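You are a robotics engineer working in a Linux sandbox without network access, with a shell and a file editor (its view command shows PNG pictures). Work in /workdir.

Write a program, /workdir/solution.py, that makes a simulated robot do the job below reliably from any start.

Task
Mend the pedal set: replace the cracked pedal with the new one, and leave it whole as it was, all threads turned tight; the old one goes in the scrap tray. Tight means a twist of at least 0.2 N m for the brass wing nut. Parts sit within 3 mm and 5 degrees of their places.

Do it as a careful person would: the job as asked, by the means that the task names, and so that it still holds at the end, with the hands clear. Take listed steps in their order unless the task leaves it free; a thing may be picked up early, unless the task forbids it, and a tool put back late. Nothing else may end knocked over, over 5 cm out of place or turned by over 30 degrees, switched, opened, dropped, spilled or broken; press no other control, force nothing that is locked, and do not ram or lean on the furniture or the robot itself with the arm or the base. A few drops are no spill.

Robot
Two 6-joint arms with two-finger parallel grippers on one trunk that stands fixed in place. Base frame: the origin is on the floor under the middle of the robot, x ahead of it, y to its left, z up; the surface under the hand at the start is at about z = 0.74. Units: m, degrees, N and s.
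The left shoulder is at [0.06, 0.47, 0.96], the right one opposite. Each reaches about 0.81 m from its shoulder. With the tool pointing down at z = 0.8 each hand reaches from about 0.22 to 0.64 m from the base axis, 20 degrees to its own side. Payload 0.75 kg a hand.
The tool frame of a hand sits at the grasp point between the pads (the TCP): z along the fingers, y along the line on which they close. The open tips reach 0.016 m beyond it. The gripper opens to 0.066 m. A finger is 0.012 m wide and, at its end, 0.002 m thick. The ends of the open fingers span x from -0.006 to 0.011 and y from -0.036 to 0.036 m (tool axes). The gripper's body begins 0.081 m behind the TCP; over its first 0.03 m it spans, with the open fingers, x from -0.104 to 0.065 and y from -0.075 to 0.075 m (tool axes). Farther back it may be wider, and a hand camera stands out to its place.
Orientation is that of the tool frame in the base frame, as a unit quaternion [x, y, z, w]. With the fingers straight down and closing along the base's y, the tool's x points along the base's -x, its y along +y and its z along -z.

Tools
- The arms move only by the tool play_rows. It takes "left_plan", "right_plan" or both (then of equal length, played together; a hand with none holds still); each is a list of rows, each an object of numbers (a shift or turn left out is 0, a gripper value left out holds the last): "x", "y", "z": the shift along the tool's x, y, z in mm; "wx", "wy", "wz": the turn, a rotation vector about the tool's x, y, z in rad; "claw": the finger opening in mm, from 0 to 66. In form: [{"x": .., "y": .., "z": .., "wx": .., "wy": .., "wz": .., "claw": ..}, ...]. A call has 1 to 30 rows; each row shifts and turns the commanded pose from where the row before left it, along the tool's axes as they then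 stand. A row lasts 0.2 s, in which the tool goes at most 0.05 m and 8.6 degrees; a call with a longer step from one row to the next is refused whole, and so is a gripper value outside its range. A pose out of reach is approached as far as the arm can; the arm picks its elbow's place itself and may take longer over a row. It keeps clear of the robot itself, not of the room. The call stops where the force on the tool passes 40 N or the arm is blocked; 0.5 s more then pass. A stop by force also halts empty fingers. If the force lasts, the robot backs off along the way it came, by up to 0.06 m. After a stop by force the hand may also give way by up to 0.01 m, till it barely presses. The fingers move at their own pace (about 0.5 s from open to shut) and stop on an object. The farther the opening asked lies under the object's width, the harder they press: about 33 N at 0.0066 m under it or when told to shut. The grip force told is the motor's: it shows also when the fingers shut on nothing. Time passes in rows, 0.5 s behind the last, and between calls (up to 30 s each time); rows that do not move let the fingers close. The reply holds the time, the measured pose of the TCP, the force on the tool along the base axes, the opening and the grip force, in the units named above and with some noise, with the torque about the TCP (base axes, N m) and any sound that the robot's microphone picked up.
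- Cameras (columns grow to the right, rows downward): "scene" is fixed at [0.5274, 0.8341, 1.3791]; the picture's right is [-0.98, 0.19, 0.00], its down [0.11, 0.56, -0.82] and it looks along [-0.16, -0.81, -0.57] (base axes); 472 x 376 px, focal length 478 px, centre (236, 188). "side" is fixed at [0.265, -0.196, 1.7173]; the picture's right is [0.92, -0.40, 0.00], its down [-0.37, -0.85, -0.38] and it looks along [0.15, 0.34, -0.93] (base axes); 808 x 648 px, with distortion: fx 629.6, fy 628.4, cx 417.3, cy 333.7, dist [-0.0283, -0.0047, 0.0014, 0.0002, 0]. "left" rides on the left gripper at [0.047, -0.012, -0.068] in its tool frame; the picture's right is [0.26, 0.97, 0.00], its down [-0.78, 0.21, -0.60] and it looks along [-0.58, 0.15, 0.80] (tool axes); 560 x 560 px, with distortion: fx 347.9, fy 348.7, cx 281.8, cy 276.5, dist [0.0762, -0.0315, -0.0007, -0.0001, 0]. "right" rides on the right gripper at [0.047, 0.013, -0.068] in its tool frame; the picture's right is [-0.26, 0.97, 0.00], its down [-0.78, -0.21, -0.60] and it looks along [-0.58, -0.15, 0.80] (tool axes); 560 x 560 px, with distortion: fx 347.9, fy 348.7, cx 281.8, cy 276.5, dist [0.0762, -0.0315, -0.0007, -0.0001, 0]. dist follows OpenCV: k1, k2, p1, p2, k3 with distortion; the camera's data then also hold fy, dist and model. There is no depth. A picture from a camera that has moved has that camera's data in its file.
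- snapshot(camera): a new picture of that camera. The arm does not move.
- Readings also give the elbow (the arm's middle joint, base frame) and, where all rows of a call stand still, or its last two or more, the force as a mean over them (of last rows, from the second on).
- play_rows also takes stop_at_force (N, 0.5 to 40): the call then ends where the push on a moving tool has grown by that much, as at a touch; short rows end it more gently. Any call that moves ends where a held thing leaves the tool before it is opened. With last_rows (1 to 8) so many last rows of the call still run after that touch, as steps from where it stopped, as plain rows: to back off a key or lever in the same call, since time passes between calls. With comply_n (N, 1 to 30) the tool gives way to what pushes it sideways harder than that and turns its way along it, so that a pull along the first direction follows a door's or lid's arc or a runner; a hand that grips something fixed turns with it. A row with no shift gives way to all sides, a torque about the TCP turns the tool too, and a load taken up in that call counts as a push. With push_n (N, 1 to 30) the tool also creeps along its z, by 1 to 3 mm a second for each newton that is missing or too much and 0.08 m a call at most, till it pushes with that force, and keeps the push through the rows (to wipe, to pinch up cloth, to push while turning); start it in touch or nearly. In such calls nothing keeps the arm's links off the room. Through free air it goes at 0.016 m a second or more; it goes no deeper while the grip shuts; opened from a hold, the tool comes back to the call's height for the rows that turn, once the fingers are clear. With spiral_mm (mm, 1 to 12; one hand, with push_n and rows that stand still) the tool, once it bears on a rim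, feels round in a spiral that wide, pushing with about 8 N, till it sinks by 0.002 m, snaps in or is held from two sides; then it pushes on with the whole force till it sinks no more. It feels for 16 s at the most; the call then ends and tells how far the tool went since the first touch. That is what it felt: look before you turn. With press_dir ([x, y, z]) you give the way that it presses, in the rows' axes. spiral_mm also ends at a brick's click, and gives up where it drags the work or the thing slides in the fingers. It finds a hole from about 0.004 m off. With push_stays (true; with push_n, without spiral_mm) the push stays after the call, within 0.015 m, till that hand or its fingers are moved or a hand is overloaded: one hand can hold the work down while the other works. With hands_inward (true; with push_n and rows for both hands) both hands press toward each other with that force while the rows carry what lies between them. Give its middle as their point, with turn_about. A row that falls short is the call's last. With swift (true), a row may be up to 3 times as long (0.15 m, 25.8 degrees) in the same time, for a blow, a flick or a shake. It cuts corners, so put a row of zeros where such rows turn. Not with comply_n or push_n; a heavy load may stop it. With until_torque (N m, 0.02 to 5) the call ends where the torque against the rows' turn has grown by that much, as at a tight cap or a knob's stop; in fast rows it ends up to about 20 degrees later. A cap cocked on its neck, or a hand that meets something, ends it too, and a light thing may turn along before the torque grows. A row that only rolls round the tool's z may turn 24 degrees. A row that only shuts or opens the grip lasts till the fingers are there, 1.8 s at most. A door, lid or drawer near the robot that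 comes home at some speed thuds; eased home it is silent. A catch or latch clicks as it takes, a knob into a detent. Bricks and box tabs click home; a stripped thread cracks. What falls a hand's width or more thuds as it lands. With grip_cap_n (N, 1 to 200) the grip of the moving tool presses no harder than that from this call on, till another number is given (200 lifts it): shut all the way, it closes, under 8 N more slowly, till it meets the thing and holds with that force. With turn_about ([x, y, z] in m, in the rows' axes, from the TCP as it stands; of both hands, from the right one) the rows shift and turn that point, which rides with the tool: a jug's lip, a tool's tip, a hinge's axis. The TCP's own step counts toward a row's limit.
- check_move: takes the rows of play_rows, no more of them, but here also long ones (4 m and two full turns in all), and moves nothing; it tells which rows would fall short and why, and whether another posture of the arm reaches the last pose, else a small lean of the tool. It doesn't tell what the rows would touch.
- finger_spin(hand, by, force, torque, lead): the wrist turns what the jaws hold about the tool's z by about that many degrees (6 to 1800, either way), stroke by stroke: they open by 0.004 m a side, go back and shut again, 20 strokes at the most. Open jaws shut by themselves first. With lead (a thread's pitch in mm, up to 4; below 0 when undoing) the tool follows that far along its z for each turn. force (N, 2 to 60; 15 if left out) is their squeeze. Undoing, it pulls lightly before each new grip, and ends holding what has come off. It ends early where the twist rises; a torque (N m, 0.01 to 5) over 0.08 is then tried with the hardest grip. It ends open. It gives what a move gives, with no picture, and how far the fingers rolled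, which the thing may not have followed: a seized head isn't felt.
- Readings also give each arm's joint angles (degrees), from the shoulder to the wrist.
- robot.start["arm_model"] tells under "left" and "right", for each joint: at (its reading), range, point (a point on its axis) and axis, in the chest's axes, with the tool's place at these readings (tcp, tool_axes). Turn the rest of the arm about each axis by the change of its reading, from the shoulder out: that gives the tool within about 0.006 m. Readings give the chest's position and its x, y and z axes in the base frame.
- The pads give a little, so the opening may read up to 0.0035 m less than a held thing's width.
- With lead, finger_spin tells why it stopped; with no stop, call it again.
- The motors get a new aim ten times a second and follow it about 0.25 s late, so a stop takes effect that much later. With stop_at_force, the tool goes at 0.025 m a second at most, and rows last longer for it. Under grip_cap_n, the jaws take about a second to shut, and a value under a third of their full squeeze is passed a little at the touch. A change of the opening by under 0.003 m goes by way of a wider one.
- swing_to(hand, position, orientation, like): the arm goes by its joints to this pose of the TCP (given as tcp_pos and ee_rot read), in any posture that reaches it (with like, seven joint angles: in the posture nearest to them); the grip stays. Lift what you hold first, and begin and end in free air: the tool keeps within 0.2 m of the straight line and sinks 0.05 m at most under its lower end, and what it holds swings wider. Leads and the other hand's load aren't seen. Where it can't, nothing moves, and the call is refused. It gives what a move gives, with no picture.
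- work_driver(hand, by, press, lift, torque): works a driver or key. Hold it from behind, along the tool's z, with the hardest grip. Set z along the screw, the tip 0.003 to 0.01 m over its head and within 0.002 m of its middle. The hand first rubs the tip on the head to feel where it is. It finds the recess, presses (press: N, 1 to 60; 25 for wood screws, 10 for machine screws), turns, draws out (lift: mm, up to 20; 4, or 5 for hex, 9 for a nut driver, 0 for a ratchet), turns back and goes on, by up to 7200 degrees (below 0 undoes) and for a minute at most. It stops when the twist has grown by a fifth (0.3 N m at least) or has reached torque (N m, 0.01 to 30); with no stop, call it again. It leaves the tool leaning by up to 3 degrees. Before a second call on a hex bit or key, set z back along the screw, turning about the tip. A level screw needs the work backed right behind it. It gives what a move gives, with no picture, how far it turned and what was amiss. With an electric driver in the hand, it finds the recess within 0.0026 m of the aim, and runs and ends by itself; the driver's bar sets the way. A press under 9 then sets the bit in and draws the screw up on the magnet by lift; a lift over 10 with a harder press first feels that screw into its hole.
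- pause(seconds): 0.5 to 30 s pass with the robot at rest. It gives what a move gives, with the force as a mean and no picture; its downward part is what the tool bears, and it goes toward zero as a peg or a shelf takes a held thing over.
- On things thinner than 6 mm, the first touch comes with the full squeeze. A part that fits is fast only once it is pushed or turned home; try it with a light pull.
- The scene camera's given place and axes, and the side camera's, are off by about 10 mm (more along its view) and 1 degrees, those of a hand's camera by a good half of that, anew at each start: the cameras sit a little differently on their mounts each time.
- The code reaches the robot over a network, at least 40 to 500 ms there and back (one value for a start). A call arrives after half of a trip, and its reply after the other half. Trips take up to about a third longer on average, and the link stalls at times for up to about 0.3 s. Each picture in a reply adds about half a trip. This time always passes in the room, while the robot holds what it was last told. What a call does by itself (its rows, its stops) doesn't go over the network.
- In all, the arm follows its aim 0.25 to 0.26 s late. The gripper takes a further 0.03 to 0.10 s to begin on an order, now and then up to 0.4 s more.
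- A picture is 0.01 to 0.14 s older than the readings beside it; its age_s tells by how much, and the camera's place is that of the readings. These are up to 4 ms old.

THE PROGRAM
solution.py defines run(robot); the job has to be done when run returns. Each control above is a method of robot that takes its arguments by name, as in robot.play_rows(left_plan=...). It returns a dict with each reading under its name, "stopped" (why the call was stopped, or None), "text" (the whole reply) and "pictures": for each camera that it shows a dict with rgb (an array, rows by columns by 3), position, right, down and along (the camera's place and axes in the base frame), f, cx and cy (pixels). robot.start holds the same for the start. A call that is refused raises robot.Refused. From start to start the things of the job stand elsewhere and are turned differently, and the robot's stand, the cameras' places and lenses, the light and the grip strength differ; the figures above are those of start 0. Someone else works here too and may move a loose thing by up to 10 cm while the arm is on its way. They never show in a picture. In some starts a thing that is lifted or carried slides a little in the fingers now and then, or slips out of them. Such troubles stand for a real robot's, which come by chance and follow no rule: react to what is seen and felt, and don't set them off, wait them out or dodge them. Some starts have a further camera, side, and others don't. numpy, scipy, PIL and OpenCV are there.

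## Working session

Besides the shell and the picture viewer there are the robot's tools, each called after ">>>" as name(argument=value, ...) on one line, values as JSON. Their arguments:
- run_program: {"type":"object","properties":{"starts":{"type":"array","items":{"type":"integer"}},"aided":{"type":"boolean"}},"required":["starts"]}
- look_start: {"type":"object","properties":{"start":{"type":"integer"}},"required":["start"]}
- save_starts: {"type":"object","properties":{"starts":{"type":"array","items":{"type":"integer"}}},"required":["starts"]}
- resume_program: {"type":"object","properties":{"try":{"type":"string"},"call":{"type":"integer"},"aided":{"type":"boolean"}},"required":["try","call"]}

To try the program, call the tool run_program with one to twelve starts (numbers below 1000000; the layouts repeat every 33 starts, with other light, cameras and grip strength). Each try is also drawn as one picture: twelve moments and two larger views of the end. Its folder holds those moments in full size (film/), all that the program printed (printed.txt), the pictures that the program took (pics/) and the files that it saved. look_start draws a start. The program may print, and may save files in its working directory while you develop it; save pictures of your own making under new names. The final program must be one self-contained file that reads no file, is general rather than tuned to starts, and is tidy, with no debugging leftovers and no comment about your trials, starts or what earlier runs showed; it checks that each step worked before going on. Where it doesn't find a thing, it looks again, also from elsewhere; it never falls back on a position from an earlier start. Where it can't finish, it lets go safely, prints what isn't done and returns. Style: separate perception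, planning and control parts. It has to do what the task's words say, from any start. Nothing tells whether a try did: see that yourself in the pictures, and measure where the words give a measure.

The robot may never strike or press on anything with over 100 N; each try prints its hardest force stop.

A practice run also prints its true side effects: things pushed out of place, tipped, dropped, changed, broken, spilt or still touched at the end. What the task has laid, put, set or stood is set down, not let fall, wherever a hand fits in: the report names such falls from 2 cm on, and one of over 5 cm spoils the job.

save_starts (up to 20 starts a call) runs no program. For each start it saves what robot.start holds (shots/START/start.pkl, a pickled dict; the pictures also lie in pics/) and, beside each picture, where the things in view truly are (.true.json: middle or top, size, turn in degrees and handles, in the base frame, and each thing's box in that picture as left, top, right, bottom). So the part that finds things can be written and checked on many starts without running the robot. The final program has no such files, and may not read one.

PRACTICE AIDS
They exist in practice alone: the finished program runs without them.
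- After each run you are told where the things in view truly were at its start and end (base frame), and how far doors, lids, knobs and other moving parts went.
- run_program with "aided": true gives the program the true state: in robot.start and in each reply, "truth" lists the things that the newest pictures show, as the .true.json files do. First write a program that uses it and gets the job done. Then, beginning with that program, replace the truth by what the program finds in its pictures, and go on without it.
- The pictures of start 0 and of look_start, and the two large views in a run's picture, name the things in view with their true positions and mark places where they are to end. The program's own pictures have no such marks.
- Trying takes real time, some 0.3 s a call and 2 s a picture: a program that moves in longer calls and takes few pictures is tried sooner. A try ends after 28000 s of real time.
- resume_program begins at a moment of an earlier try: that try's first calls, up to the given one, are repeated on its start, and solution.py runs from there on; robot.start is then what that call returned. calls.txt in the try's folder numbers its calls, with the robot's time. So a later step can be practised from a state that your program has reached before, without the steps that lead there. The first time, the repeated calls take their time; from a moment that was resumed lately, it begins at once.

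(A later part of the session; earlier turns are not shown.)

```bash
cd /workdir && cat src/h_planning.py src/g_scene.py src/a_geometry.py
```

```text
# ======================================================================================
# Planning: viewpoints, grips, places and routes
# ======================================================================================

HOVER = 0.055
CLEAR_HEIGHT = BENCH + HANDLE_TOP + 0.02
EASY_REACH = 0.47
RUN_IN = 0.045
ON, OFF = 1, -1
SQUARE_YAWS = rad([0, 90, 180, -90])
HAND_FOR = {"cover": "left", "bar": "left", "left nut": "left", "right nut": "right",
            "old pedal": "right", "new pedal": "right"}


def hand_points(width):
    """Points on the fingers, the camera and the gripper's body, in tool axes."""
    fingers = [(x, side * (width / 2 + out), z) for side in (-1, 1)
               for z, out, ends in ((FINGER_TIP, 0.001, (-0.005, 0.008)),
                                    (0.0, 0.009, (-0.009, 0.011)),
                                    (-0.03, 0.022, (-0.02, 0.018)),
                                    (-0.06, 0.035, (-0.03, 0.025))) for x in ends]
    camera = list(product((0.03, 0.07), (-0.035, 0.0, 0.035), [-0.055]))
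    body = list(product(np.linspace(-0.104, 0.065, 6), np.linspace(-0.075, 0.075, 5), [-0.081]))
    return np.array(fingers + camera + body)


def gap_to(points, things):
    """The least distance from the points to the solids of the things."""
    least = np.inf
    for shape, pose in things:
        low, high = np.array(shape.solids).transpose(1, 0, 2)
        p = apply(inv(pose), points)[:, None]
        outside = np.maximum(np.maximum(low - p, p - high), 0)
        least = min(least, np.linalg.norm(outside, axis=2).min())
    return least


def overhang(T):
    """How far the hand reaches over the back of the zone, where an instruction card leans."""
    points = apply(T, hand_points(OPEN))
    return max(0.0, (points[:, 0] - 0.62 - 0.36 * (points[:, 2] - BENCH)).max())


def viewpoints(arm, target, distances, pitches, leans):
    """Tool poses in free air from which the camera has the target above the fingertips."""
    for yaw, distance, pitch, lean in product(range(-180, 180, 20), distances, pitches, leans):
        R = downward([0, 0, 0], rad(yaw), rad(pitch))[:3, :3] @ rotation([rad(lean), 0, 0])
        T = frame(R, target - R @ apply(arm.mount, distance * unit([0, -0.2, 1])))
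        if (arm.chain.stretch(T) < -0.012 and T[0, 3] > 0.2 and not overhang(T)
                and apply(T, hand_points(OPEN))[:, 2].min() > CLEAR_HEIGHT):
            yield T


def overviews(arm, points, distance):
    """Viewpoints that show the points well, the best first, each from another side."""
    def cost(T):
        uv = arm.lens.pixels(apply(inv(T @ arm.mount), points))
        sight = points.mean(0) - apply(T, arm.mount[:3, 3])
        turn = norm(rotvec(T[:3, :3].T @ now[:3, :3]))
        return (-4 * sample(arm.lens.free, uv).mean() + unit(sight)[2] + 2 * norm(sight)
                + 0.15 * turn)

    now, given = arm.pose, []
    choices = viewpoints(arm, points.mean(0), (distance, 1.25 * distance), (-12, 0, 12, 24, 34),
                         (-15, 0, 15))
    for T in sorted(choices, key=cost):
        if all(abs(wrap(yaw_of(T) - yaw)) > rad(50) for yaw in given) and arm.margin(T) > 0.01:
            given.append(yaw_of(T))
            yield T


def calibration_views(arm, target, count=6):
    """The viewpoints that tell most about the joints' offsets, in a handy order."""
    def knowledge(T):
        _, J = arm.chain.forward(arm.solve(T), True)
        turn = J[3:]
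        move = J[:3] + np.cross(turn.T, target - T[:3, 3]).T
        J = np.c_[np.r_[move, turn], np.eye(6)[:, [0, 1, 5]]] / np.repeat([0.0006, 0.003], 3)[:, None]
        return J.T @ J

    choices = list(viewpoints(arm, target, (0.24, 0.3), (0, 14, 26), (-16, 0, 16)))
    choices = [T for T in choices[::max(1, len(choices) // 90)] if arm.margin(T) > 0.012]
    gains = [knowledge(T) for T in choices]
    known, picked = np.diag(np.r_[OFFSET_SPREAD, 1, 1, 1] ** -2.0), []
    while gains and len(picked) < count:
        k = int(np.argmax([np.linalg.slogdet(known + gain)[1] for gain in gains]))
        known = known + gains.pop(k)
        picked.append(choices.pop(k))
    picked.sort(key=lambda T: arm.solve(T)[5])
    return picked if arm.joints[5] < 0 else picked[::-1]


def grips(kind, pitches=(0,), leans=(0,), alongs=(0.0,), flip_cost=0.0):
    """Ways to hold a thing, each with its cost: the tool's pose in the thing's frame."""
    pads = shift(z=FINGER_TIP - 0.004)
    lowest = apply(kind.grip, hand_points(kind.opening))[:, 2].min()
    for flip, pitch, lean, along in product((0, 1), pitches, leans, alongs):
        turn = rotation([0, 0, flip * np.pi]) @ rotation([0, rad(pitch), 0])
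        grip = kind.grip @ shift(along) @ pads @ frame(turn @ rotation([rad(lean), 0, 0])) @ inv(pads)
        sunk = lowest - apply(grip, hand_points(kind.opening))[:, 2].min()
        yield (flip * flip_cost + (abs(pitch) + 3 * abs(lean)) / 15 + abs(along) / 0.05,
               raised(grip, max(0.0, sunk - 0.0005)))


def nut_grips(sense):
    """The two grips on the hub's flats that suit turning it on or off."""
    return [(0, level(0, 0, 0, turn - sense * FLATS) @ NUT.grip) for turn in (0, np.pi)]


def grip_works(arm, kind, T, things, clearance=0.004):
    return (max(arm.chain.stretch(T), arm.chain.stretch(raised(T, HOVER))) < -0.005
            and gap_to(apply(T, hand_points(kind.opening)), things) > clearance
            and arm.margin(T) > 0.005)


def choose_grip(arm, kind, choices, stations, clearance=0.004):
    """The cheapest grip that works at each station (a pose, the things round it), with its cost."""
    best = (np.inf, None)
    for cost, grip in sorted(choices, key=lambda choice: choice[0]):
        if cost < best[0] and all(grip_works(arm, kind, pose @ grip, things, clearance)
                                  for pose, things in stations):
            rolls = np.array([arm.solve(pose @ grip)[5] for pose, _ in stations])
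            cost += (0.3 * abs(np.diff(rolls)).sum() + 0.05 * abs(rolls[0] - arm.joints[5])
                     + 60 * max(overhang(pose @ grip) for pose, _ in stations))
            best = min(best, (cost, grip), key=lambda choice: choice[0])
    return best


def places(bench, arm, kind, things, source, yaws):
    """Poses on the bench with room for a thing and in easy reach, the best first."""
    room, found = bench.room(things), []
    half = int(np.linalg.norm(kind.shape.corners[..., :2], axis=2).max() / bench.CELL) + 2
    for yaw in yaws:
        turned = level(0, 0, 0, yaw)
        mask = fill_hulls(np.zeros((2 * half + 1,) * 2, np.uint8),
                          apply(turned, kind.shape.corners)[..., :2] / bench.CELL + half)
        gap = cv2.erode(room, mask, borderValue=0)[::2, ::2]
        spots, gap = bench.grid[::2, ::2][gap > 0.011], gap[gap > 0.011]
        reach = np.linalg.norm((spots + apply(turned, kind.grip[:3, 3]) - arm.chain.shoulder)[:, :2],
                               axis=1)
        cost = (3 * np.maximum(reach - EASY_REACH, 0) + 8 * np.maximum(0.025 - gap, 0)
                + np.linalg.norm(spots[:, :2] - source[:2, 3], axis=1)
                + 0.02 * abs(wrap(yaw - yaw_of(source))))
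        found += [(c, *spot, yaw) for c, spot in zip(cost, spots)]
    found = np.array(sorted(found)).reshape(-1, 5)[:, 1:]
    while len(found):
        yield level(*found[0])
        found = found[abs(found - found[0]).max(1) > 0.01]


def plan_spots(scene, arms, names, things, fingers, clearance):
    """For each of the parts a spot to wait on and the grip to bring it there, or None.

    `fingers` holds the points where a hand will be at work; the spots keep clear of them.
    """
    if not names:
        return {}
    name, tried = names[0], []
    arm, kind, source = arms[HAND_FOR[name]], KINDS[name], scene.pose(name)
    uses = [nut_grips(OFF), nut_grips(ON)] if kind is NUT else [list(grips(kind))]
    for spot in islice(places(scene.bench, arm, kind, things, source, SQUARE_YAWS), 400):
        if (any(norm((spot - other)[:2, 3]) < 0.02 for other in tried)
                or any(gap_to(points, [(kind.shape, spot)]) < 0.008 for points in fingers)):
            continue
        found = [choose_grip(arm, kind, choices, [(source, []), (spot, things)], clearance)[1]
                 for choices in uses]
        if all(grip is not None for grip in found):
            more = [apply(spot @ grip, hand_points(kind.opening)) for grip in found]
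            rest = plan_spots(scene, arms, names[1:], things + [(kind.shape, spot)], fingers + more,
                              clearance)
            if rest is not None:
                return {name: (spot, found[0]), **rest}
            tried.append(spot)
            if len(tried) == 2 * len(names):
                break
    return None


def curve(start, goal, bends=(0, 0, 0)):
    """Poses close together from start to goal; `bends` make x, y or the turn come early or late."""
    move = np.r_[(goal - start)[:2, 3], wrap(yaw_of(goal) - yaw_of(start))]
    t = np.linspace(0, 1, int(max(norm(move[:2]) / 0.02, abs(move[2]) / rad(4))) + 2)[:, None]
    return [level(*(start[:2, 3] + [x, y]), BENCH, yaw_of(start) + turn)
            for x, y, turn in (t + np.array(bends) * t * (1 - t)) * move]


def gaps_along(bench, room, shape, route):
    return np.array([room[bench.footprint([(shape, pose)]) > 0].min(initial=1.0) for pose in route])


def best_route(bench, start, goal, things):
    """A roomy way to slide the housing, and the least gap along it.

    The housing turns easily only while it slides, and stops where it should only at the end of
    an even sweep: so the turn is spread over the way, which ends with a straight run-in.
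    """
    def cost(route):
        steps = np.array([untwist(inv(a) @ b) for a, b in zip(route, route[1:])])
        lengths = np.linalg.norm(steps[:, :2], axis=1)
        lack = np.maximum(0.03 - gaps_along(bench, room, HOUSING.shape, route), 0)
        return (1e4 * (lack ** 2).max() + 1e4 * (lack ** 2).mean() + 8 * lengths.sum()
                + 0.1 * (abs(steps[:, 5]) / (lengths + 0.002)).max())

    room = bench.room(things, edge=False)
    nearest = min(start[0, 3], goal[0, 3]) - 0.001
    corners = [shift(*way) @ goal for way in circle(RUN_IN, 8) if goal[0, 3] + way[0] > nearest]
    route = min((curve(start, corner, bends) + curve(corner, goal)[1:] for corner in corners
                 for bends in product((0, -1, 1), (0, -1, 1), (0, -0.6, 0.6))), key=cost)
    return route, gaps_along(bench, room, HOUSING.shape, route).min()


def work_pose(scene, right):
    """Where the housing is in reach of both hands, with room for a pedal beside the tray."""
    tray_edge = apply(scene.poses["tray"], TRAY.shape.corners)[..., 1].max()
    pose = level(max(0.355, scene.bench.front + HALF_WIDTH + 0.015),
                 np.clip(tray_edge + 0.225, 0.025, 0.095), BENCH, -np.pi / 2)
    while max(right.chain.stretch(raised(pose @ scene.seat(name) @ KINDS[name].grip, HOVER))
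              for name in ("right nut", "new pedal")) > -0.013 and pose[1, 3] > -0.02:
        pose = shift(y=-0.002) @ pose
    return pose


def plan_slide(bench, arms, pose, things):
    """Hand, grip and route that slide a far pedal to where the right hand can lift it, or None."""
    def shortfall(T):
        return max(np.linalg.norm(apply(T, wrists) - right.shoulder, axis=1).min() - right.span, -0.04)

    right = arms["right"].chain
    wrists = [apply(raised(grip, HOVER), [0, 0, -right.hand_length])
              for _, grip in grips(PEDAL, (-20, 0, 20))]
    room, plans = bench.room(things, edge=False), []
    least = min(0.012, *gaps_along(bench, room, PEDAL.shape, [pose]))
    steps = np.arange(-0.14, 0.141, 0.02)
    goals = [shift(x, y) @ pose @ level(0, 0, 0, rad(turn))
             for x, y, turn in product(steps, steps, (0, -20, 20, -40, 40))]
    goals = [(shortfall(T) + 0.1 * norm(untwist(inv(pose) @ T) * [1, 1, 0, 0, 0, 0.2]), T)
             for T in goals if shortfall(T) < shortfall(pose) - 0.008
             and apply(T, PEDAL.shape.corners)[..., 0].min() > bench.corner[0]]
    goals = [(cost, curve(pose, T)) for cost, T in sorted(goals, key=lambda goal: goal[0])]
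    goals = [goal for goal in goals if gaps_along(bench, room, PEDAL.shape, goal[1]).min() >= least]
    choices = sorted(grips(PEDAL, range(-40, 41, 10), (0, -12, 12), (-0.055, 0, 0.06, 0.08, 0.1)),
                     key=lambda choice: choice[0])
    for hand, arm in arms.items():
        usable = (choice for choice in choices if grip_works(arm, PEDAL, pose @ choice[1], things))
        for grip_cost, grip in islice(usable, 12):
            for cost, route in goals:
                if (all(grip_works(arm, PEDAL, T @ grip, things) for T in route[::-3])
                        and abs(arm.solve(route[-1] @ grip) - arm.solve(pose @ grip))[5] < 2):
                    plans.append((cost + 0.004 * grip_cost, hand, grip, route))
                    break
    return min(plans, key=lambda plan: plan[0])[1:] if plans else None


# ======================================================================================
# Perception: what is known of the scene
# ======================================================================================

KINDS = {"housing": HOUSING, "tray": TRAY, "cover": COVER, "bar": BAR, "left nut": NUT,
         "right nut": NUT, "old pedal": PEDAL, "new pedal": PEDAL}


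class Scene:
    """Where the things lie, and which parts are in the housing."""

    def __init__(self):
        self.bench = BenchMap()
        self.poses = {}
        self.seated = {"left nut", "right nut", "cover", "bar", "old pedal"}
        self.askew = {}                 # a seated part's frame in that of its place

    def seat(self, name):
        """The place of a part in the housing's frame."""
        if KINDS[name] is PEDAL:
            return shift(SLOT, 0, PEDAL_SEAT)
        return {"left nut": shift(-STUD_X, PIVOT_Y, COVER_TOP),
                "right nut": shift(STUD_X, PIVOT_Y, COVER_TOP),
                "cover": shift(0, 0, RIM_TOP), "bar": shift(0, PIVOT_Y, BAR_SEAT)}[name]

    def place(self, name):
        return self.poses["housing"] @ self.seat(name)

    def pose(self, name):
        if name in self.seated:
            return self.place(name) @ self.askew.get(name, np.eye(4))
        return self.poses[name]

    def twins(self, name):
        return [pose for other, pose in self.poses.items()
                if other != name and KINDS[other] is KINDS[name]]

    def forget(self, name):
        self.poses.pop(name, None)
        self.askew.pop(name, None)
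        self.seated.discard(name)

    def kind(self, name):
        if name != "housing":
            return KINDS[name]
        empty = None if self.seated & {"old pedal", "new pedal"} else SLOT
        return replace(HOUSING, shape=housing_shape("cover" in self.seated, "bar" in self.seated,
                                                    empty))

    def things(self, *but):
        return [(self.kind(name).shape, pose) for name, pose in self.poses.items()
                if name not in but]


# ======================================================================================
# Geometry
# ======================================================================================

UP = np.array([0.0, 0.0, 1.0])
DOWN_AXES = np.diag([-1.0, 1.0, -1.0])
rad = np.radians


def unit(v):
    v = np.asarray(v, float)
    return v / np.maximum(np.linalg.norm(v, axis=-1, keepdims=True), 1e-12)


def norm(v):
    return float(np.linalg.norm(v))


def wrap(angle, period=2 * np.pi):
    return (angle + period / 2) % period - period / 2


def rotation(vector):
    return cv2.Rodrigues(np.asarray(vector, float))[0]


def rotvec(R):
    return Rotation.from_matrix(R).as_rotvec()


def frame(R=None, p=(0, 0, 0)):
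    T = np.eye(4)
    T[:3, 3] = p
    if R is not None:
        T[:3, :3] = R
    return T


def shift(x=0.0, y=0.0, z=0.0):
    return frame(None, (x, y, z))


def level(x, y, z, yaw):
    """The frame of a thing that stands upright."""
    return frame(rotation([0, 0, yaw]), (x, y, z))


def downward(p, yaw=0.0, pitch=0.0):
    """A tool pose with the fingers down; a positive pitch leans the wrist toward `yaw`."""
    return frame(rotation([0, 0, yaw]) @ rotation([0, pitch, 0]) @ DOWN_AXES, p)


def raised(T, by):
    return shift(z=by) @ T


def twist(v):
    return frame(rotation(v[3:6]), v[:3])


def untwist(T):
    return np.r_[T[:3, 3], rotvec(T[:3, :3])]


def inv(T):
    return frame(T[:3, :3].T, -T[:3, :3].T @ T[:3, 3])


def apply(T, points):
    return np.asarray(points, float) @ T[:3, :3].T + T[:3, 3]


def yaw_of(T):
    return float(np.arctan2(T[1, 0], T[0, 0]))


def tilt_of(T):
    return float(np.arccos(np.clip(T[2, 2], -1, 1)))


def blend(A, B, t):
    """The pose a share `t` of the way from A to B."""
    turn = rotvec(A[:3, :3].T @ B[:3, :3])
    return frame(A[:3, :3] @ rotation(turn * t), A[:3, 3] + t * (B[:3, 3] - A[:3, 3]))


class Chain:
    """Kinematics of one arm, from the model in robot.start."""

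    JOINTS = [0, 1, 3, 4, 5, 6]

    def __init__(self, model, chest):
        pick = self.JOINTS
        self.axes = unit(np.array(model["axis"])[pick]) @ chest[:3, :3].T
        self.points = apply(chest, np.array(model["point"])[pick])
        self.zero = rad(model["at"])[pick]
        self.limits = rad(model["range"])[pick]
        axes = Rotation.from_matrix(np.array(model["tool_axes"]).T).as_matrix()
        self.tool = chest @ frame(axes, model["tcp"])
        self.shoulder = self.points[1]
        self.span = norm(self.points[2] - self.points[1]) + norm(self.points[4] - self.points[2])
        self.hand_length = norm(self.tool[:3, 3] - self.points[4])
        self.roll_sense = np.sign(self.axes[5] @ self.tool[:3, 2])

    def forward(self, q, jacobian=False):
        T, axes, points = np.eye(4), [], []
        for axis, point, angle in zip(self.axes, self.points, q - self.zero):
            axes.append(T[:3, :3] @ axis)
            points.append(T[:3, :3] @ point + T[:3, 3])
            R = rotation(axis * angle)
            T = T @ frame(R, point - R @ point)
        T = T @ self.tool
        if not jacobian:
            return T
        return T, np.vstack([np.cross(axes, T[:3, 3] - points).T, np.array(axes).T])

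    def inverse(self, T, q):
        """The joint angles for T that are reached from `q`."""
        q = q.copy()
        for _ in range(40):
            F, J = self.forward(q, True)
            error = np.r_[T[:3, 3] - F[:3, 3], rotvec(T[:3, :3] @ F[:3, :3].T)]
            if abs(error).max() < 2e-6:
                break
            step = np.linalg.solve(J.T @ J + 1e-7 * np.eye(6), J.T @ error)
            q += step / max(1.0, abs(step).max() / 0.5)
            q[2] = max(q[2], 0.02)
        return q

    def roll_to(self, q, T):
        """`q` with the last joint turned so that the tool's x is nearest to that of T."""
        return q + np.eye(6)[5] * self.roll_sense * yaw_of(inv(self.forward(q)) @ T)

    def stretch(self, T):
        """The distance from the shoulder to the wrist, less the most it can be."""
        return norm(apply(T, [0, 0, -self.hand_length]) - self.shoulder) - self.span

    def within_reach(self, T):
        """The pose, drawn toward the shoulder as far as need be."""
        way = unit(apply(T, [0, 0, -self.hand_length]) - self.shoulder)
        return shift(*(-way * max(0.0, self.stretch(T) + 0.002))) @ T
```

```bash
cd /workdir && cat src/b_vision.py src/e_hand_eye.py; cat dev.py vv.py tr.sh ed.py
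```

```text
# ======================================================================================
# Perception: pictures, outline models and fitting one to the other
# ======================================================================================

BRIGHTER = unit([1, 1, 1])
BLUER = unit([-1, 0, 1])
LESS_GOLDEN = unit([-1, -0.2, 0.55])
REDDER = unit([2, -1, -1])
ANY = np.zeros(3)


def sample(image, uv):
    """The image at real-valued pixel places of any array shape."""
    uv = np.asarray(uv, np.float32)
    flat = uv.reshape(-1, 2)
    count = len(flat)
    grid = np.concatenate([flat, np.zeros((1024 - count % 1024, 2), np.float32)])
    values = cv2.remap(image, grid.reshape(-1, 1024, 2), None, cv2.INTER_LINEAR,
                       borderMode=cv2.BORDER_REPLICATE)
    return values.reshape((-1,) + image.shape[2:])[:count].reshape(uv.shape[:-1] + image.shape[2:])


class View:
    """One picture with its lens and its camera's pose (camera to base)."""

    def __init__(self, picture):
        self.rgb = picture["rgb"]
        self.focal = np.array([picture["f"], picture.get("fy", picture["f"])])
        self.centre = np.array([picture["cx"], picture["cy"]])
        self.dist = np.array(picture.get("dist", np.zeros(5)), float)
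        axes = np.stack([picture["right"], picture["down"], picture["along"]], 1)
        self.pose = frame(Rotation.from_matrix(axes).as_matrix(), picture["position"])
        self.image = cv2.GaussianBlur(self.rgb.astype(np.float32), (0, 0), 0.7)
        self.front = 0.0                # the x of the bench's front edge, once that is known
        self.clear()

    def clear(self):
        self.free = np.zeros(self.rgb.shape[:2], np.float32)
        self.free[3:-3, 3:-3] = 1

    def pixels(self, points):
        """Pixel places of points in camera axes."""
        z = np.maximum(points[..., 2], 1e-3)
        x, y = points[..., 0] / z, points[..., 1] / z
        k1, k2, p1, p2, k3 = self.dist
        r2 = np.minimum(x * x + y * y, 2.0)
        gain = 1 + r2 * (k1 + r2 * (k2 + r2 * k3))
        bent = np.stack([x * gain + 2 * p1 * x * y + p2 * (r2 + 2 * x * x),
                         y * gain + p1 * (r2 + 2 * y * y) + 2 * p2 * x * y], -1)
        return bent * self.focal + self.centre

    def project(self, points):
        return self.pixels(apply(inv(self.pose), points))

    def rays(self):
        """For each pixel the way in which it looks, in base axes."""
        flat = (np.moveaxis(np.indices(self.free.shape)[::-1], 0, -1) - self.centre) / self.focal
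        r2 = (flat ** 2).sum(2, keepdims=True)
        flat /= 1 + r2 * (self.dist[0] + r2 * self.dist[1])
        return np.dstack([flat, np.ones(self.free.shape)]) @ self.pose[:3, :3].T

    def hide(self, outline, margin=4):
        """Leave the inside of a pixel polygon out of all further measuring."""
        mask = np.zeros(self.free.shape, np.uint8)
        cv2.fillPoly(mask, [np.clip(outline, -5000, 5000).astype(np.int32)], 1)
        self.free *= 1 - cv2.dilate(mask, np.ones((2 * margin + 1,) * 2, np.uint8))

    def edges(self, uv, normal, reach, contrast, count=3):
        """The strongest edges along each normal: their offsets in pixels, and the trust in them."""
        steps = np.arange(-reach - 2.5, reach + 2.51, 0.5)
        line = uv[:, None] + steps[None, :, None] * normal[:, None]
        side = np.c_[-normal[:, 1], normal[:, 0]][:, None]
        profile = sum(sample(self.image, line + k * side) for k in (-1.2, 0, 1.2)) / 3
        slope = np.linalg.norm(profile[:, 2:] - profile[:, :-2], axis=2)
        before, at, after = slope[:, 1:-3], slope[:, 2:-2], slope[:, 3:-1]
        change = np.log((profile[:, 6:] + 10) / (profile[:, :-6] + 10))
        strength = np.where(contrast.any(1)[:, None], (change * contrast[:, None]).sum(2),
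                            np.linalg.norm(change, axis=2) * 0.6)
        strength = strength * ((at > before) & (at >= after))
        offset = steps[3:-3] + 0.25 * (before - after) / np.minimum(before - 2 * at + after, -1e-6)
        best = np.argsort(-strength, 1)[:, :count]
        strength = np.take_along_axis(strength, best, 1)
        rank = np.where(contrast.any(1)[:, None], strength / np.maximum(strength[:, :1], 0.01), 1)
        trust = np.clip(strength / 0.25, 0, 1) * (strength > 0.045) * rank
        return np.take_along_axis(offset, best, 1), trust


class Shape:
    """Points on the edges of a thing, with the two faces that meet at each, and its solids.

    An edge is used where it is an outline (one face seen), a `crease` also where both are
    seen. `contrast` tells how the colour changes from the inside out, if that is known.
    """

    def __init__(self):
        self.table = np.zeros((0, 18))
        self.solids = []

    @property
    def points(self):
        return self.table[:, :3]

    @property
    def corners(self):
        """The eight corners of each solid."""
        picks = np.array(list(np.ndindex(2, 2, 2)))
        return np.array([solid[picks, [0, 1, 2]] for solid in self.solids])

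    def keep(self, which):
        self.table = self.table[which]

    def add(self, points, tangent, face_a, face_b, bevel=0.0, crease=False, contrast=ANY,
            weight=1.0):
        count = len(points)
        columns = [np.broadcast_to(v, (count, 3))
                   for v in (points, unit(tangent), unit(face_a), unit(face_b), contrast)]
        extra = np.broadcast_to([bevel, crease, weight], (count, 3))
        self.table = np.vstack([self.table, np.hstack(columns + [extra])])

    def line(self, start, end, face_a, face_b, step=0.005, **kind):
        start, end = np.array(start, float), np.array(end, float)
        count = max(1, int(round(norm(end - start) / step)))
        points = start + ((np.arange(count) + 0.5) / count)[:, None] * (end - start)
        self.add(points, end - start, face_a, face_b, **kind)

    def prism(self, outline, low, high, parts="tb", gloss=0.0, **kind):
        """Top (t), upright (s) and bottom (b) edges over an anticlockwise outline.

        A wall that is seen at less than the angle `gloss` mirrors the bench, and does not show.
        """
        outline = np.array(outline, float)
        along = unit(np.roll(outline, -1, 0) - outline)
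        faces = np.c_[along[:, 1], -along[:, 0], np.full(len(outline), -gloss)]
        for i, (a, b) in enumerate(zip(outline, np.roll(outline, -1, 0))):
            if "t" in parts:
                self.line([*a, high], [*b, high], faces[i], UP, **kind)
            if "b" in parts:
                self.line([*a, low], [*b, low], faces[i], -UP, **kind)
            if "s" in parts:
                self.line([*a, low], [*a, high], faces[i - 1], faces[i], **kind)

    def box(self, low, high, parts="tsb", gloss=0.0, **kind):
        (x0, y0, z0), (x1, y1, z1) = low, high
        self.prism([(x0, y0), (x1, y0), (x1, y1), (x0, y1)], z0, z1, parts, gloss, **kind)
        self.solids.append(np.array([low, high], float))

    def ring(self, centre, radius, count, hole=False, face=UP, **kind):
        angle = np.arange(count) * 2 * np.pi / count
        out = np.c_[np.cos(angle), np.sin(angle), np.zeros(count)]
        self.add(np.array(centre) + radius * out, np.cross(UP, out), face, -out if hole else out,
                 **kind)

    def include(self, other, T=np.eye(4)):
        """Take in another shape, shifted or turned by right angles."""
        table = other.table.copy()
        table[:, :12] = (table[:, :12].reshape(-1, 4, 3) @ T[:3, :3].T).reshape(-1, 12)
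        table[:, :3] += T[:3, 3]
        self.table = np.vstack([self.table, table])
        self.solids += [np.sort(apply(T, solid), 0) for solid in other.solids]
        return self

    def hidden(self, points, eye):
        """Which of the points lie behind one of the solids."""
        if not self.solids or not len(points):
            return np.zeros(len(points), bool)
        low, high = np.array(self.solids).transpose(1, 0, 2)[:, :, None]
        ray = unit(eye - points)
        ray = np.where(abs(ray) < 1e-9, 1e-9, ray)
        a, b = (low + 0.0006 - points) / ray, (high - 0.0006 - points) / ray
        near, far = np.minimum(a, b).max(2), np.maximum(a, b).min(2)
        return ((near < far) & (far > 0.002) & (near < norm(eye - points[0]))).any(0)

    def outline(self, view, to_camera):
        """The edge points that the view shows: points, pixels, outward normals, table rows."""
        eye = inv(to_camera)[:3, 3]
        t = self.table
        ray = unit(eye - t[:, :3])
        a, b = (ray * t[:, 6:9]).sum(1), (ray * t[:, 9:12]).sum(1)
        rim = a * b < 0
        keep = rim | ((t[:, 16] > 0) & (a > 0))
        t, ray, rim = t[keep], ray[keep], rim[keep]
        corner = t[:, 6:9] + t[:, 9:12]
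        out = unit(np.cross(t[:, 3:6], ray))
        lean = np.where(rim, (out * corner).sum(1), (out * t[:, 9:12]).sum(1))
        out *= np.where(lean < 0, -1, 1)[:, None]
        points = t[:, :3] + t[:, 15:16] * (np.where(rim[:, None], out, unit(corner)) - corner)
        in_camera = apply(to_camera, points)
        uv = view.pixels(in_camera)
        along = unit(view.pixels(apply(to_camera, points + 1e-4 * t[:, 3:6])) - uv)
        normal = np.c_[along[:, 1], -along[:, 0]]
        outward = view.pixels(apply(to_camera, points + 1e-4 * out)) - uv
        normal *= np.where((outward * normal).sum(1) < 0, -1, 1)[:, None]
        seen = (sample(view.free, uv) > 0.9) & (in_camera[:, 2] > 0.02)
        seen[seen] = ~self.hidden(t[seen, :3], eye)
        return points[seen], uv[seen], normal[seen], t[seen]


class Fit(NamedTuple):
    x: np.ndarray         # the fitted numbers
    share: float          # how much of the outline in sight lies on an edge
    count: int            # how many points do
    spread: np.ndarray    # standard deviation of each number
    shares: list          # the share in each view
    placings: list        # the shape's frame in each view's camera axes


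def refine(views, shape, place, start, prior, reaches=(10, 6, 4, 2.5, 2), mean=None,
           jitter=(0.0003, 0.0012)):
    """Fit numbers x so that the shape, placed by place(x, view) in camera axes, lies on edges.

    `prior` is the standard deviation of x about `mean`; each view may also be off by `jitter`.
    """
    size = len(start)
    x = np.r_[start, np.zeros(6 * len(views))]
    centre = np.r_[start if mean is None else mean, np.zeros(6 * len(views))]
    stiffness = 1 / np.r_[prior, np.tile(np.repeat(jitter, 3), len(views))] ** 2

    def placed(values, k):
        return twist(values[size + 6 * k:size + 6 * k + 6]) @ place(values[:size], views[k])

    for reach in reaches:
        found = []
        for k, view in enumerate(views):
            points, uv, normal, rows = shape.outline(view, placed(x, k))
            offset, strength = view.edges(uv, normal, reach, rows[:, 12:15])
            T = place(x[:size], view)
            chain = np.stack([untwist(place(x[:size] + 1e-6 * e, view) @ inv(T)) / 1e-6
                              for e in np.eye(size)], 1)
            found.append((points, uv, normal, offset, strength, rows[:, 17], chain))
        for scale in (reach / 2, reach / 3, reach / 4, reach / 5):
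            H, g, hits = np.diag(stiffness), stiffness * (centre - x), []
            for k, (points, uv, normal, offset, strength, weight, chain) in enumerate(found):
                P = apply(placed(x, k), points)
                gap = offset - ((views[k].pixels(P) - uv) * normal).sum(1)[:, None]
                score = strength / (1 + (gap / scale) ** 2)
                pick = np.arange(len(P)), score.argmax(1)
                gap, w = gap[pick], score[pick] * weight / max(scale, 0.6) ** 2
                hits.append((abs(gap) < 1.2) & (strength[pick] > 0))
                slope = normal * views[k].focal / P[:, 2:]
                slope = np.c_[slope, -(slope * P[:, :2]).sum(1) / P[:, 2]]
                J6 = np.c_[slope, np.cross(P, slope)]
                J = np.c_[J6 @ chain, J6]
                columns = np.r_[np.arange(size), size + 6 * k + np.arange(6)]
                H[np.ix_(columns, columns)] += J.T @ (J * w[:, None])
                g[columns] += J.T @ (w * gap)
            x = x + np.linalg.solve(H, g)
    every = np.concatenate(hits)
    return Fit(x[:size], float(every.sum() / max(len(every), 1)), int(every.sum()),
               np.sqrt(np.diag(np.linalg.inv(H)))[:size],
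               [float(h.sum() / max(len(h), 1)) for h in hits],
               [placed(x, k) for k in range(len(views))])


# ======================================================================================
# Perception: finding the cameras on the hands, and the joints' true zero
# ======================================================================================


def find_mount(hand, views, width):
    """Where the hand's camera truly sits (camera to tool), from the open fingers' outline."""
    meant, shape = camera_mount(hand), finger_shape(width)
    for view in views:
        view.clear()
    points, _, normal, _ = shape.outline(views[0], inv(meant))
    steps = np.arange(-0.02, 0.0201, 0.001)
    moves = np.stack(np.meshgrid(steps, steps, steps[::2]), -1).reshape(-1, 3)
    uv = views[0].pixels(apply(inv(meant), points)[None] - moves[:, None])
    bright = np.mean([np.log(view.image.max(2) + 8) for view in views], 0)
    bright = cv2.GaussianBlur(bright, (0, 0), 2.5)
    inside = sample(views[0].free, uv)
    step = np.clip(sample(bright, uv + 5 * normal) - sample(bright, uv - 5 * normal), -0.3, 0.6)
    score = (step * inside).sum(1) / np.maximum(inside.sum(1), 60)

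    def mount(x):
        return meant @ twist(x)

    fit = refine(views, shape, lambda x, view: inv(mount(x)),
                 np.r_[moves[score.argmax()], 0, 0, 0], [0.007] * 3 + [0.007] * 3,
                 mean=np.zeros(6), jitter=(1e-6, 1e-6))
    return mount(fit.x), fit


def hide_fingers(view, mount, width):
    for side in (-1, 1):
        _, far, near = finger_edges(width, side)
        t = np.linspace(0, 1, 12)[:, None]
        far = view.pixels(apply(inv(mount), far[0] + 1.1 * t * (far[1] - far[0])))
        near = view.pixels(apply(inv(mount), near[0] + 1.5 * t * (near[1] - near[0])))
        border = [[2500 * side, near[-1, 1]], [2500 * side, 3000], [far[-1, 0], 3000]]
        view.hide(np.vstack([far[::-1], near, border]))


# How far each joint may be from its reading; the first one only turns the arm's whole world.
OFFSET_SPREAD = rad([0.01, 0.4, 0.5, 1.5, 1.5, 2.5])


def find_offsets(chain, mount, known, views, kind, guess):
    """The joints' offsets from their readings, from views of one thing on the bench, or None."""
    def standing(x):
        return level(x[6], x[7], BENCH, x[8])

    def place(x, view):
        return inv(chain.forward(view.joints + x[:6]) @ mount) @ standing(x)

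    def misfit(x):
        return np.concatenate([(x[:6] - known) / OFFSET_SPREAD]
                              + [untwist(inv(seen.placing) @ place(x, view))
                                 / np.repeat([0.002, 0.012], 3) for view, seen in sightings])

    sightings = [(view, find(view, kind, guess, 0.06, rad(16), SHAKY)) for view in views]
    sightings = [(view, seen) for view, seen in sightings if seen]
    if len(sightings) < 4:
        return None
    mean = np.r_[known, guess[:2, 3], yaw_of(guess)]
    start = least_squares(misfit, mean, loss="soft_l1", x_scale=0.01).x
    fit = refine(views, kind.shape, place, start, np.r_[OFFSET_SPREAD, 1, 1, 1],
                 (10, 7, 5, 3, 2), mean=mean)
    if DEBUG: print('  offsets', len(sightings), np.degrees(start[:6]), np.degrees(fit.x[:6]), np.degrees(fit.spread[:6]), np.array(fit.shares))
    return (fit.x[:6], standing(fit.x)) if min(fit.shares) > 0.6 else None


def first_joint_offsets(chains, poses):
    """The turns of the two arms' first joints that make them agree on a thing's pose, or None."""
    point, spread = poses[0][:3, 3], np.array([0.0015, 0.0015, 0.012])
    effects = [np.r_[np.cross(chain.axes[0], point - chain.points[0])[:2], chain.axes[0][2]]
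               for chain in chains]
    A = np.c_[effects[0], -effects[1]] / spread[:, None]
    b = np.r_[(poses[1] - poses[0])[:2, 3], yaw_of(inv(poses[0]) @ poses[1])] / spread
    turns = np.linalg.solve(A.T @ A + np.eye(2) / rad(0.8) ** 2, A.T @ b)
    if DEBUG: print('  first joints', np.degrees(turns), b, A @ turns - b)
    return turns if norm(A @ turns - b) < 3 and abs(turns).max() < rad(3) else None


import build,pickle,glob,json
DEBUG=0
exec(compile(build.source(),'src','exec'))
from mont import load,montage,save
from vl import getlog,gam
np.set_printoptions(precision=3,suppress=True,linewidth=200)
def chain_of(st,h): return Chain(st['arm_model'][h],frame(np.array(st['chest axes']).T,st['chest position']))
def draw(V,S,T,im=None,z=1,col=(0,255,0),org=(0,0),nrm=0):
    if im is None: im=cv2.resize(gam(V.rgb),None,fx=z,fy=z,interpolation=cv2.INTER_CUBIC)
    P,uv,n,t=S.outline(V,T); f=lambda a:tuple(np.round(((a-org+.5)*z-.5)*8).astype(int).tolist())
    for a,b in zip(uv,n):
        cv2.circle(im,f(a),8,col,-1,cv2.LINE_AA,3)
        if nrm: cv2.line(im,f(a),f(a+nrm*b),(255,0,0),1,cv2.LINE_AA,3)
    return im
def truthT(truth,name='housing cover'):
    t=[t for t in truth if t['name']==name][0]; return level(*t['centre'][:2],.74,rad(t['yaw']))
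def views(run,idx=None):
    L=getlog(run); out=[]
    for i in (idx if idx is not None else range(len(L))):
        e=L[i]; V=View(e['pic']); V.e=e
        if 'tool' in e: V.tool=e['tool']; V.joints=e['joints']; V.width=e['width']; V.pose=e['tool']@e['mount']; V.mount=e['mount']; hide_fingers(V,e['mount'],e['width'])
        out.append(V)
    return out
def ortho(V,T,xr,yr,z,res=.00025,grid=.01,mask=False):
    xs=np.arange(xr[0],xr[1],res)+res/2; ys=np.arange(yr[1],yr[0],-res)-res/2
    X,Y=np.meshgrid(xs,ys); uv=V.project(apply(T,np.stack([X,Y,np.full_like(X,z)],-1))).astype(np.float32)
    im=cv2.remap(gam(V.rgb),uv,None,cv2.INTER_CUBIC)
    if grid:
        for x in np.arange(np.ceil(xr[0]/grid),xr[1]/grid):
            for y in np.arange(np.ceil(yr[0]/grid),yr[1]/grid):
                p=(int((x*grid-xr[0])/res),int((yr[1]-y*grid)/res)); cv2.circle(im,p,2 if x%5==0 and y%5==0 else 1,(255,0,0) if x==0 or y==0 else (0,255,0),-1)
    return im
def state(path):
    import io,builtins
    class U(pickle.Unpickler):
        def persistent_load(s,i): return None
    builtins._G=globals(); return U(open(path,'rb')).load()[2]
def fit_shape(make,p0,obs,prior=.002,reaches=(8,5,3,2,2),pp=(.006,.006,1e-5,1e-5,1e-5,.03),jit=(.0004,.0015),fixed=()):
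    """obs: list of (views, T). returns params, poses"""
    names=list(p0); p=np.array([p0[n] for n in names],float); Ts=[T for _,T in obs]; n=len(p); VV=[(g,v) for g,(vs,_) in enumerate(obs) for v in vs]
    x=np.r_[p,np.zeros(6*len(obs)+6*len(VV))]; x0=x.copy(); W=1/np.r_[[1e-6 if k in fixed else prior for k in names],np.tile(pp,len(obs)),np.tile(np.repeat(jit,3),len(VV))]**2
    for reach in reaches:
      for sc in (reach/2,reach/4):
        S=make(**dict(zip(names,x[:n]))); D=[]
        for e in np.eye(n):
            t=make(**dict(zip(names,x[:n]+1e-8*e))).table; D.append((t[:,:3]-S.table[:,:3])/1e-8 if len(t)==len(S.table) else 0*S.table[:,:3])
        S.table=np.c_[S.table,np.hstack(D)]; Hm=np.diag(W); g=W*(x0-x); sh=[]; TT=[]
        for k,(gi,v) in enumerate(VV):
            a=n+6*gi; b=n+6*len(obs)+6*k; T=twist(x[b:b+6])@inv(v.pose)@Ts[gi]@twist(x[a:a+6]); TT.append(T)
            P,uv,nr,rows=S.outline(v,T); off,st=v.edges(uv,nr,reach,rows[:,12:15]);
            s=st/(1+(off/sc)**2); pk=np.arange(len(P)),s.argmax(1); gap=off[pk]; w=s[pk]/max(sc,.6)**2; sh.append(((abs(gap)<1.2)&(st[pk]>0)).mean())
            C=apply(T,P); sl=nr*v.focal/C[:,2:]; sl=np.c_[sl,-(sl*C[:,:2]).sum(1)/C[:,2]]; so=sl@T[:3,:3]
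            J=np.c_[(rows[:,18:].reshape(len(P),n,3)*so[:,None]).sum(2),so,np.cross(P,so),sl,np.cross(C,sl)]; c=np.r_[np.arange(n),a+np.arange(6),b+np.arange(6)]
            Hm[np.ix_(c,c)]+=J.T@(J*w[:,None]); g[c]+=J.T@(w*gap)
        x=x+np.linalg.solve(Hm,g)
    sd=np.sqrt(np.diag(np.linalg.inv(Hm)))
    print(' '.join('%s=%.2f(%.2f)'%(k,a*1e3,b*1e3) for k,a,b in zip(names,x,sd))); print('shares',np.array(sh))
    return dict(zip(names,x[:n])),[Ts[g]@twist(x[n+6*g:n+6*g+6]) for g in range(len(obs))],[(v,T) for (_,v),T in zip(VV,TT)]
def sheet(S,VT,cols=3,size=520,name='v/m.png'):
    ims=[]
    for v,T in VT:
        uv=S.outline(v,T)[1]; c=(uv.min(0)+uv.max(0))/2; r=max((uv.max(0)-uv.min(0)).max()/2+10,30); z=size/(2*r); o=c-r
        im=cv2.warpAffine(gam(v.rgb),np.array([[z,0,(.5-o[0])*z-.5],[0,z,(.5-o[1])*z-.5]]),(size,size),flags=cv2.INTER_CUBIC); ims.append(draw(v,S,T,im,z,org=o))
    save(name,montage(ims,cols))
# vv.py scale RUN:start idx... [RUN:start idx...]  -> v/m.png, with the fitted housing/held overlay omitted
from dev import *
import sys
ims=[]; z=float(sys.argv[1])
for a in sys.argv[2:]:
    if ':' in a: L=getlog(a); run=a
    else:
        e=L[int(a)]; im=cv2.resize(gam(e['pic']['rgb']),None,fx=z,fy=z,interpolation=cv2.INTER_AREA); cv2.putText(im,'%s %s n%d'%(run,a,e['n']),(4,14),0,.45,(0,255,0),1); ims.append(im)
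save('v/m.png',montage(ims,max(1,int(1500/ims[0].shape[1]))))
#!/bin/bash
# usage: tr.sh RUN  -> noteworthy lines per start
for d in runs/$(printf %03d $1)_*; do echo "#### $d $(tail -1 $d/printed.txt | cut -c1-150)"; awk '/^== /{tag=$2} /again|SLID|stopped|not tight|None$|housing off|Error/{ if ($0 !~ /torque grew/) print substr(tag,1,14) ":" substr($0,1,W)} /strokes/{s=s" "$2} END{print "strokes" s}' W=${2:-150} $d/trace.txt; done
def sub(f,a,b,n=1):
    s=open(f).read(); assert s.count(a)>=1,(f,a); open(f,'w').write(s.replace(a,b) if n==0 else s.replace(a,b,n))
def between(f,a,b,new):
    s=open(f).read(); i=s.index(a); j=s.index(b,i+1) if b else len(s); open(f,'w').write(s[:i]+new+s[j:])
```

```bash
cd /workdir && ls runs/030_start16 runs/030_start16/pics | head -60; grep -n "" runs/030_start16/trace.txt | sed -n '/== put_in_bar/,$p' | cut -c1-170 | head -40
```

```text
runs/030_start16:
calls.txt
film
film.png
log.pkl
pics
printed.txt
solution.py
state_1.pkl
state_2.pkl
state_3.pkl
state_4.pkl
state_5.pkl
state_6.pkl
state_7.pkl
state_8.pkl
state_9.pkl
trace.txt

runs/030_start16/pics:
000_left.json
000_left.png
000_right.json
000_right.png
000_scene.json
000_scene.png
000_side.json
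000_side.png
004_left.json
004_left.png
007_left.json
007_left.png
009_left.json
009_left.png
011_left.json
011_left.png
015_left.json
015_left.png
017_left.json
017_left.png
020_left.json
020_left.png
025_right.json
025_right.png
028_right.json
028_right.png
030_right.json
030_right.png
033_right.json
033_right.png
035_right.json
035_right.png
038_right.json
038_right.png
040_right.json
040_right.png
043_right.json
043_right.png
045_right.json
045_right.png
181:== put_in_bar call 453 t 716 cpu 32
182: seek housing True (array([352.63,  25.34]), '-90.4', '0.92')
183: seek bar True (array([582.49, 243.29]), '-90.2', '1.00')
184:  recheck bar [-3.21  5.94  1.29]
185:  reach bar [ 1.04 -1.17 -1.14  9.18  1.55  0.22]
186:  width 0.0002
187:again: the fingers did not get the bar
188: seek housing True (array([353.  ,  24.45]), '-90.3', '0.96')
189: seek bar True (array([642.8 , 257.25]), '-86.9', '1.00')
190:Traceback (most recent call last):
191:  File "solution.py", line 2345, in run
192:    J.attempt(step,*a); J.k+=1; checkpoint(R,J,str(J.k))
193:    ~~~~~~~~~^^^^^^^^^
194:  File "solution.py", line 2040, in attempt
195:    return step(*arguments)
196:  File "solution.py", line 2233, in put_in
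197:    pose = self.pick_up(name)
198:  File "solution.py", line 2219, in pick_up
199:    raise Stuck(f"the {name} cannot be taken from where it lies")
200:<run_path>.Stuck: the bar cannot be taken from where it lies
201:
```

```bash
cd /workdir && cut -c1-170 runs/030_start24/trace.txt | head -70
```

```text
== survey call 0 t 0 cpu 2
 seek housing True (array([444.59,  27.94]), '-86.4', '0.82')
  offsets 6 [-0.   -0.13 -0.26  3.74 -0.38  1.59] [ 0.   -0.13 -0.23  3.83 -0.43  1.93] [0.01 0.07 0.11 0.04 0.06 0.09] [0.93 0.94 0.94 0.89 0.88 0.93]
 seek tray True (array([ 476.9 , -249.89]), '-2.4', '1.00')
  offsets 6 [-0.    0.01 -0.12  1.09  1.76 -2.11] [-0.   -0.12  0.24  1.03  1.87 -2.38] [0.01 0.07 0.11 0.07 0.07 0.12] [0.79 1.   1.   0.99 0.89 1.  ]
 seek new pedal True (array([589.21,   2.88]), '11.8', '1.00')
 seek new pedal True (array([589.41,   2.49]), '11.7', '1.00')
 seek new pedal True (array([592.35, -17.91]), '10.3', '1.00')
  first joints [-0.84 -1.27] [-1.96 13.6   2.15] [ 0.06 -0.49  0.92]
 front 0.2500000000000001 work [355.  25.]
CHECKPOINT 1 call 42
== arrange call 42 t 85 cpu 11
 route gap 0.0431504 6 left
  track share 0.95 n 106 [-0.19  0.07 -1.61] [0.32 0.34 1.53]
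  reach housing [-0.   -0.53 -0.45  0.41 -0.46 -2.99]
  width 0.0422
   slide [-10.24  19.05  -0.13  14.68  -6.09  36.26] [ 18.4 -16.3  -0.3] [ 1.94  0.03 -0.08  0.51  0.79 -0.25] 0.0422
   slide [-5.95  8.4   0.05  7.28  8.26 13.96] [ 16.3 -11.7  -1.3] [ 2.7  -0.13  0.27  1.15  0.46 -0.42] 0.0422
   slide [-2.76  3.9  -0.14  5.21  5.58  2.93] [ 16.4 -10.5   0.2] [ 2.98 -0.23  0.41  1.6   0.31 -0.45] 0.0422
  dragged 0.90 78 [ 0.42 -0.48  0.14 -5.23 -5.56  3.78]
  slid housing [-2.35  3.42 -0.14  0.    0.    6.72] [ 16.4 -10.5   0.2] 0.0422 0.03292501392492872
  track share 0.93 n 102 [ 0.3  -0.18 -0.55] [0.32 0.34 1.53]
 housing off [-2.05  3.24  0.    0.    0.    6.17]
 seek housing True (array([360.1 ,  29.53]), '-90.3', '0.85')
  offsets 6 [-1.27 -0.11  0.29  0.91  1.87 -2.61] [-1.27 -0.17  0.4   0.94  1.79 -2.63] [0.01 0.08 0.12 0.04 0.06 0.09] [0.87 0.94 0.92 0.87 0.91 0.84]
 draw left [ 0.11  0.   -0.    0.   -0.52  0.  ] [ 0.52 -0.03] -8.89915754640658
  recheck new pedal [1.16 8.99 0.16]
  reach new pedal [-3.09 -0.42 -0.39 -3.33 -2.51  0.97]
  width 0.0358
again: the fingers did not get the new pedal
 draw left [ 0.11  0.   -0.    0.   -0.52  0.  ] [ 0.5  -0.02] -8.889814551317878
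  recheck new pedal [ 0.29 62.24  9.02]
 seek new pedal True (array([585.73,  68.28]), '11.4', '0.66')
 seek new pedal True (array([585.2 ,  67.73]), '11.4', '1.00')
again: the new pedal was not where it had been
 draw left [ 0.08 -0.   -0.    0.   -0.17  0.  ] [0.49 0.01] -8.551564864600335
  recheck new pedal [-0.17  1.69 -2.13]
  reach new pedal [-0.13  0.61  0.56 -3.46 -0.17 -1.44]
  width 0.0158
   slide [ 5.65  4.97  0.23 -1.66 -5.36 15.03] [ 19.  -10.6   0.2] [ 0.6   0.21 -0.44  0.12  0.58 -0.21] 0.0158
   slide [ 1.07  0.24  0.07 -3.9   1.44 -4.63] [ 17.  -10.5   0.1] [ 0.79 -0.11  0.12 -0.08  0.32  0.15] 0.0158
   slide [-0.24  0.11 -0.03 -2.51  1.06  0.29] [ 15.8 -10.6   0.3] [ 0.84 -0.04 -0.03 -0.16  0.41  0.23] 0.0158
 seek new pedal True (array([486.88,   8.69]), '-10.1', '1.00')
 seek housing True (array([358.61,  28.41]), '-90.0', '0.89')
  offsets 6 [-1.27 -0.17  0.4   0.86  1.79 -2.57] [-1.27 -0.18  0.41  0.89  1.77 -2.57] [0.01 0.07 0.11 0.04 0.06 0.09] [0.94 0.91 0.92 0.84 0.9  0.84]
Traceback (most recent call last):
  File "solution.py", line 2345, in run
    J.attempt(step,*a); J.k+=1; checkpoint(R,J,str(J.k))
    ~~~~~~~~~^^^^^^^^^
  File "solution.py", line 2040, in attempt
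    return step(*arguments)
  File "solution.py", line 2140, in arrange
    raise Stuck("the new pedal is out of reach")
<run_path>.Stuck: the new pedal is out of reach
```

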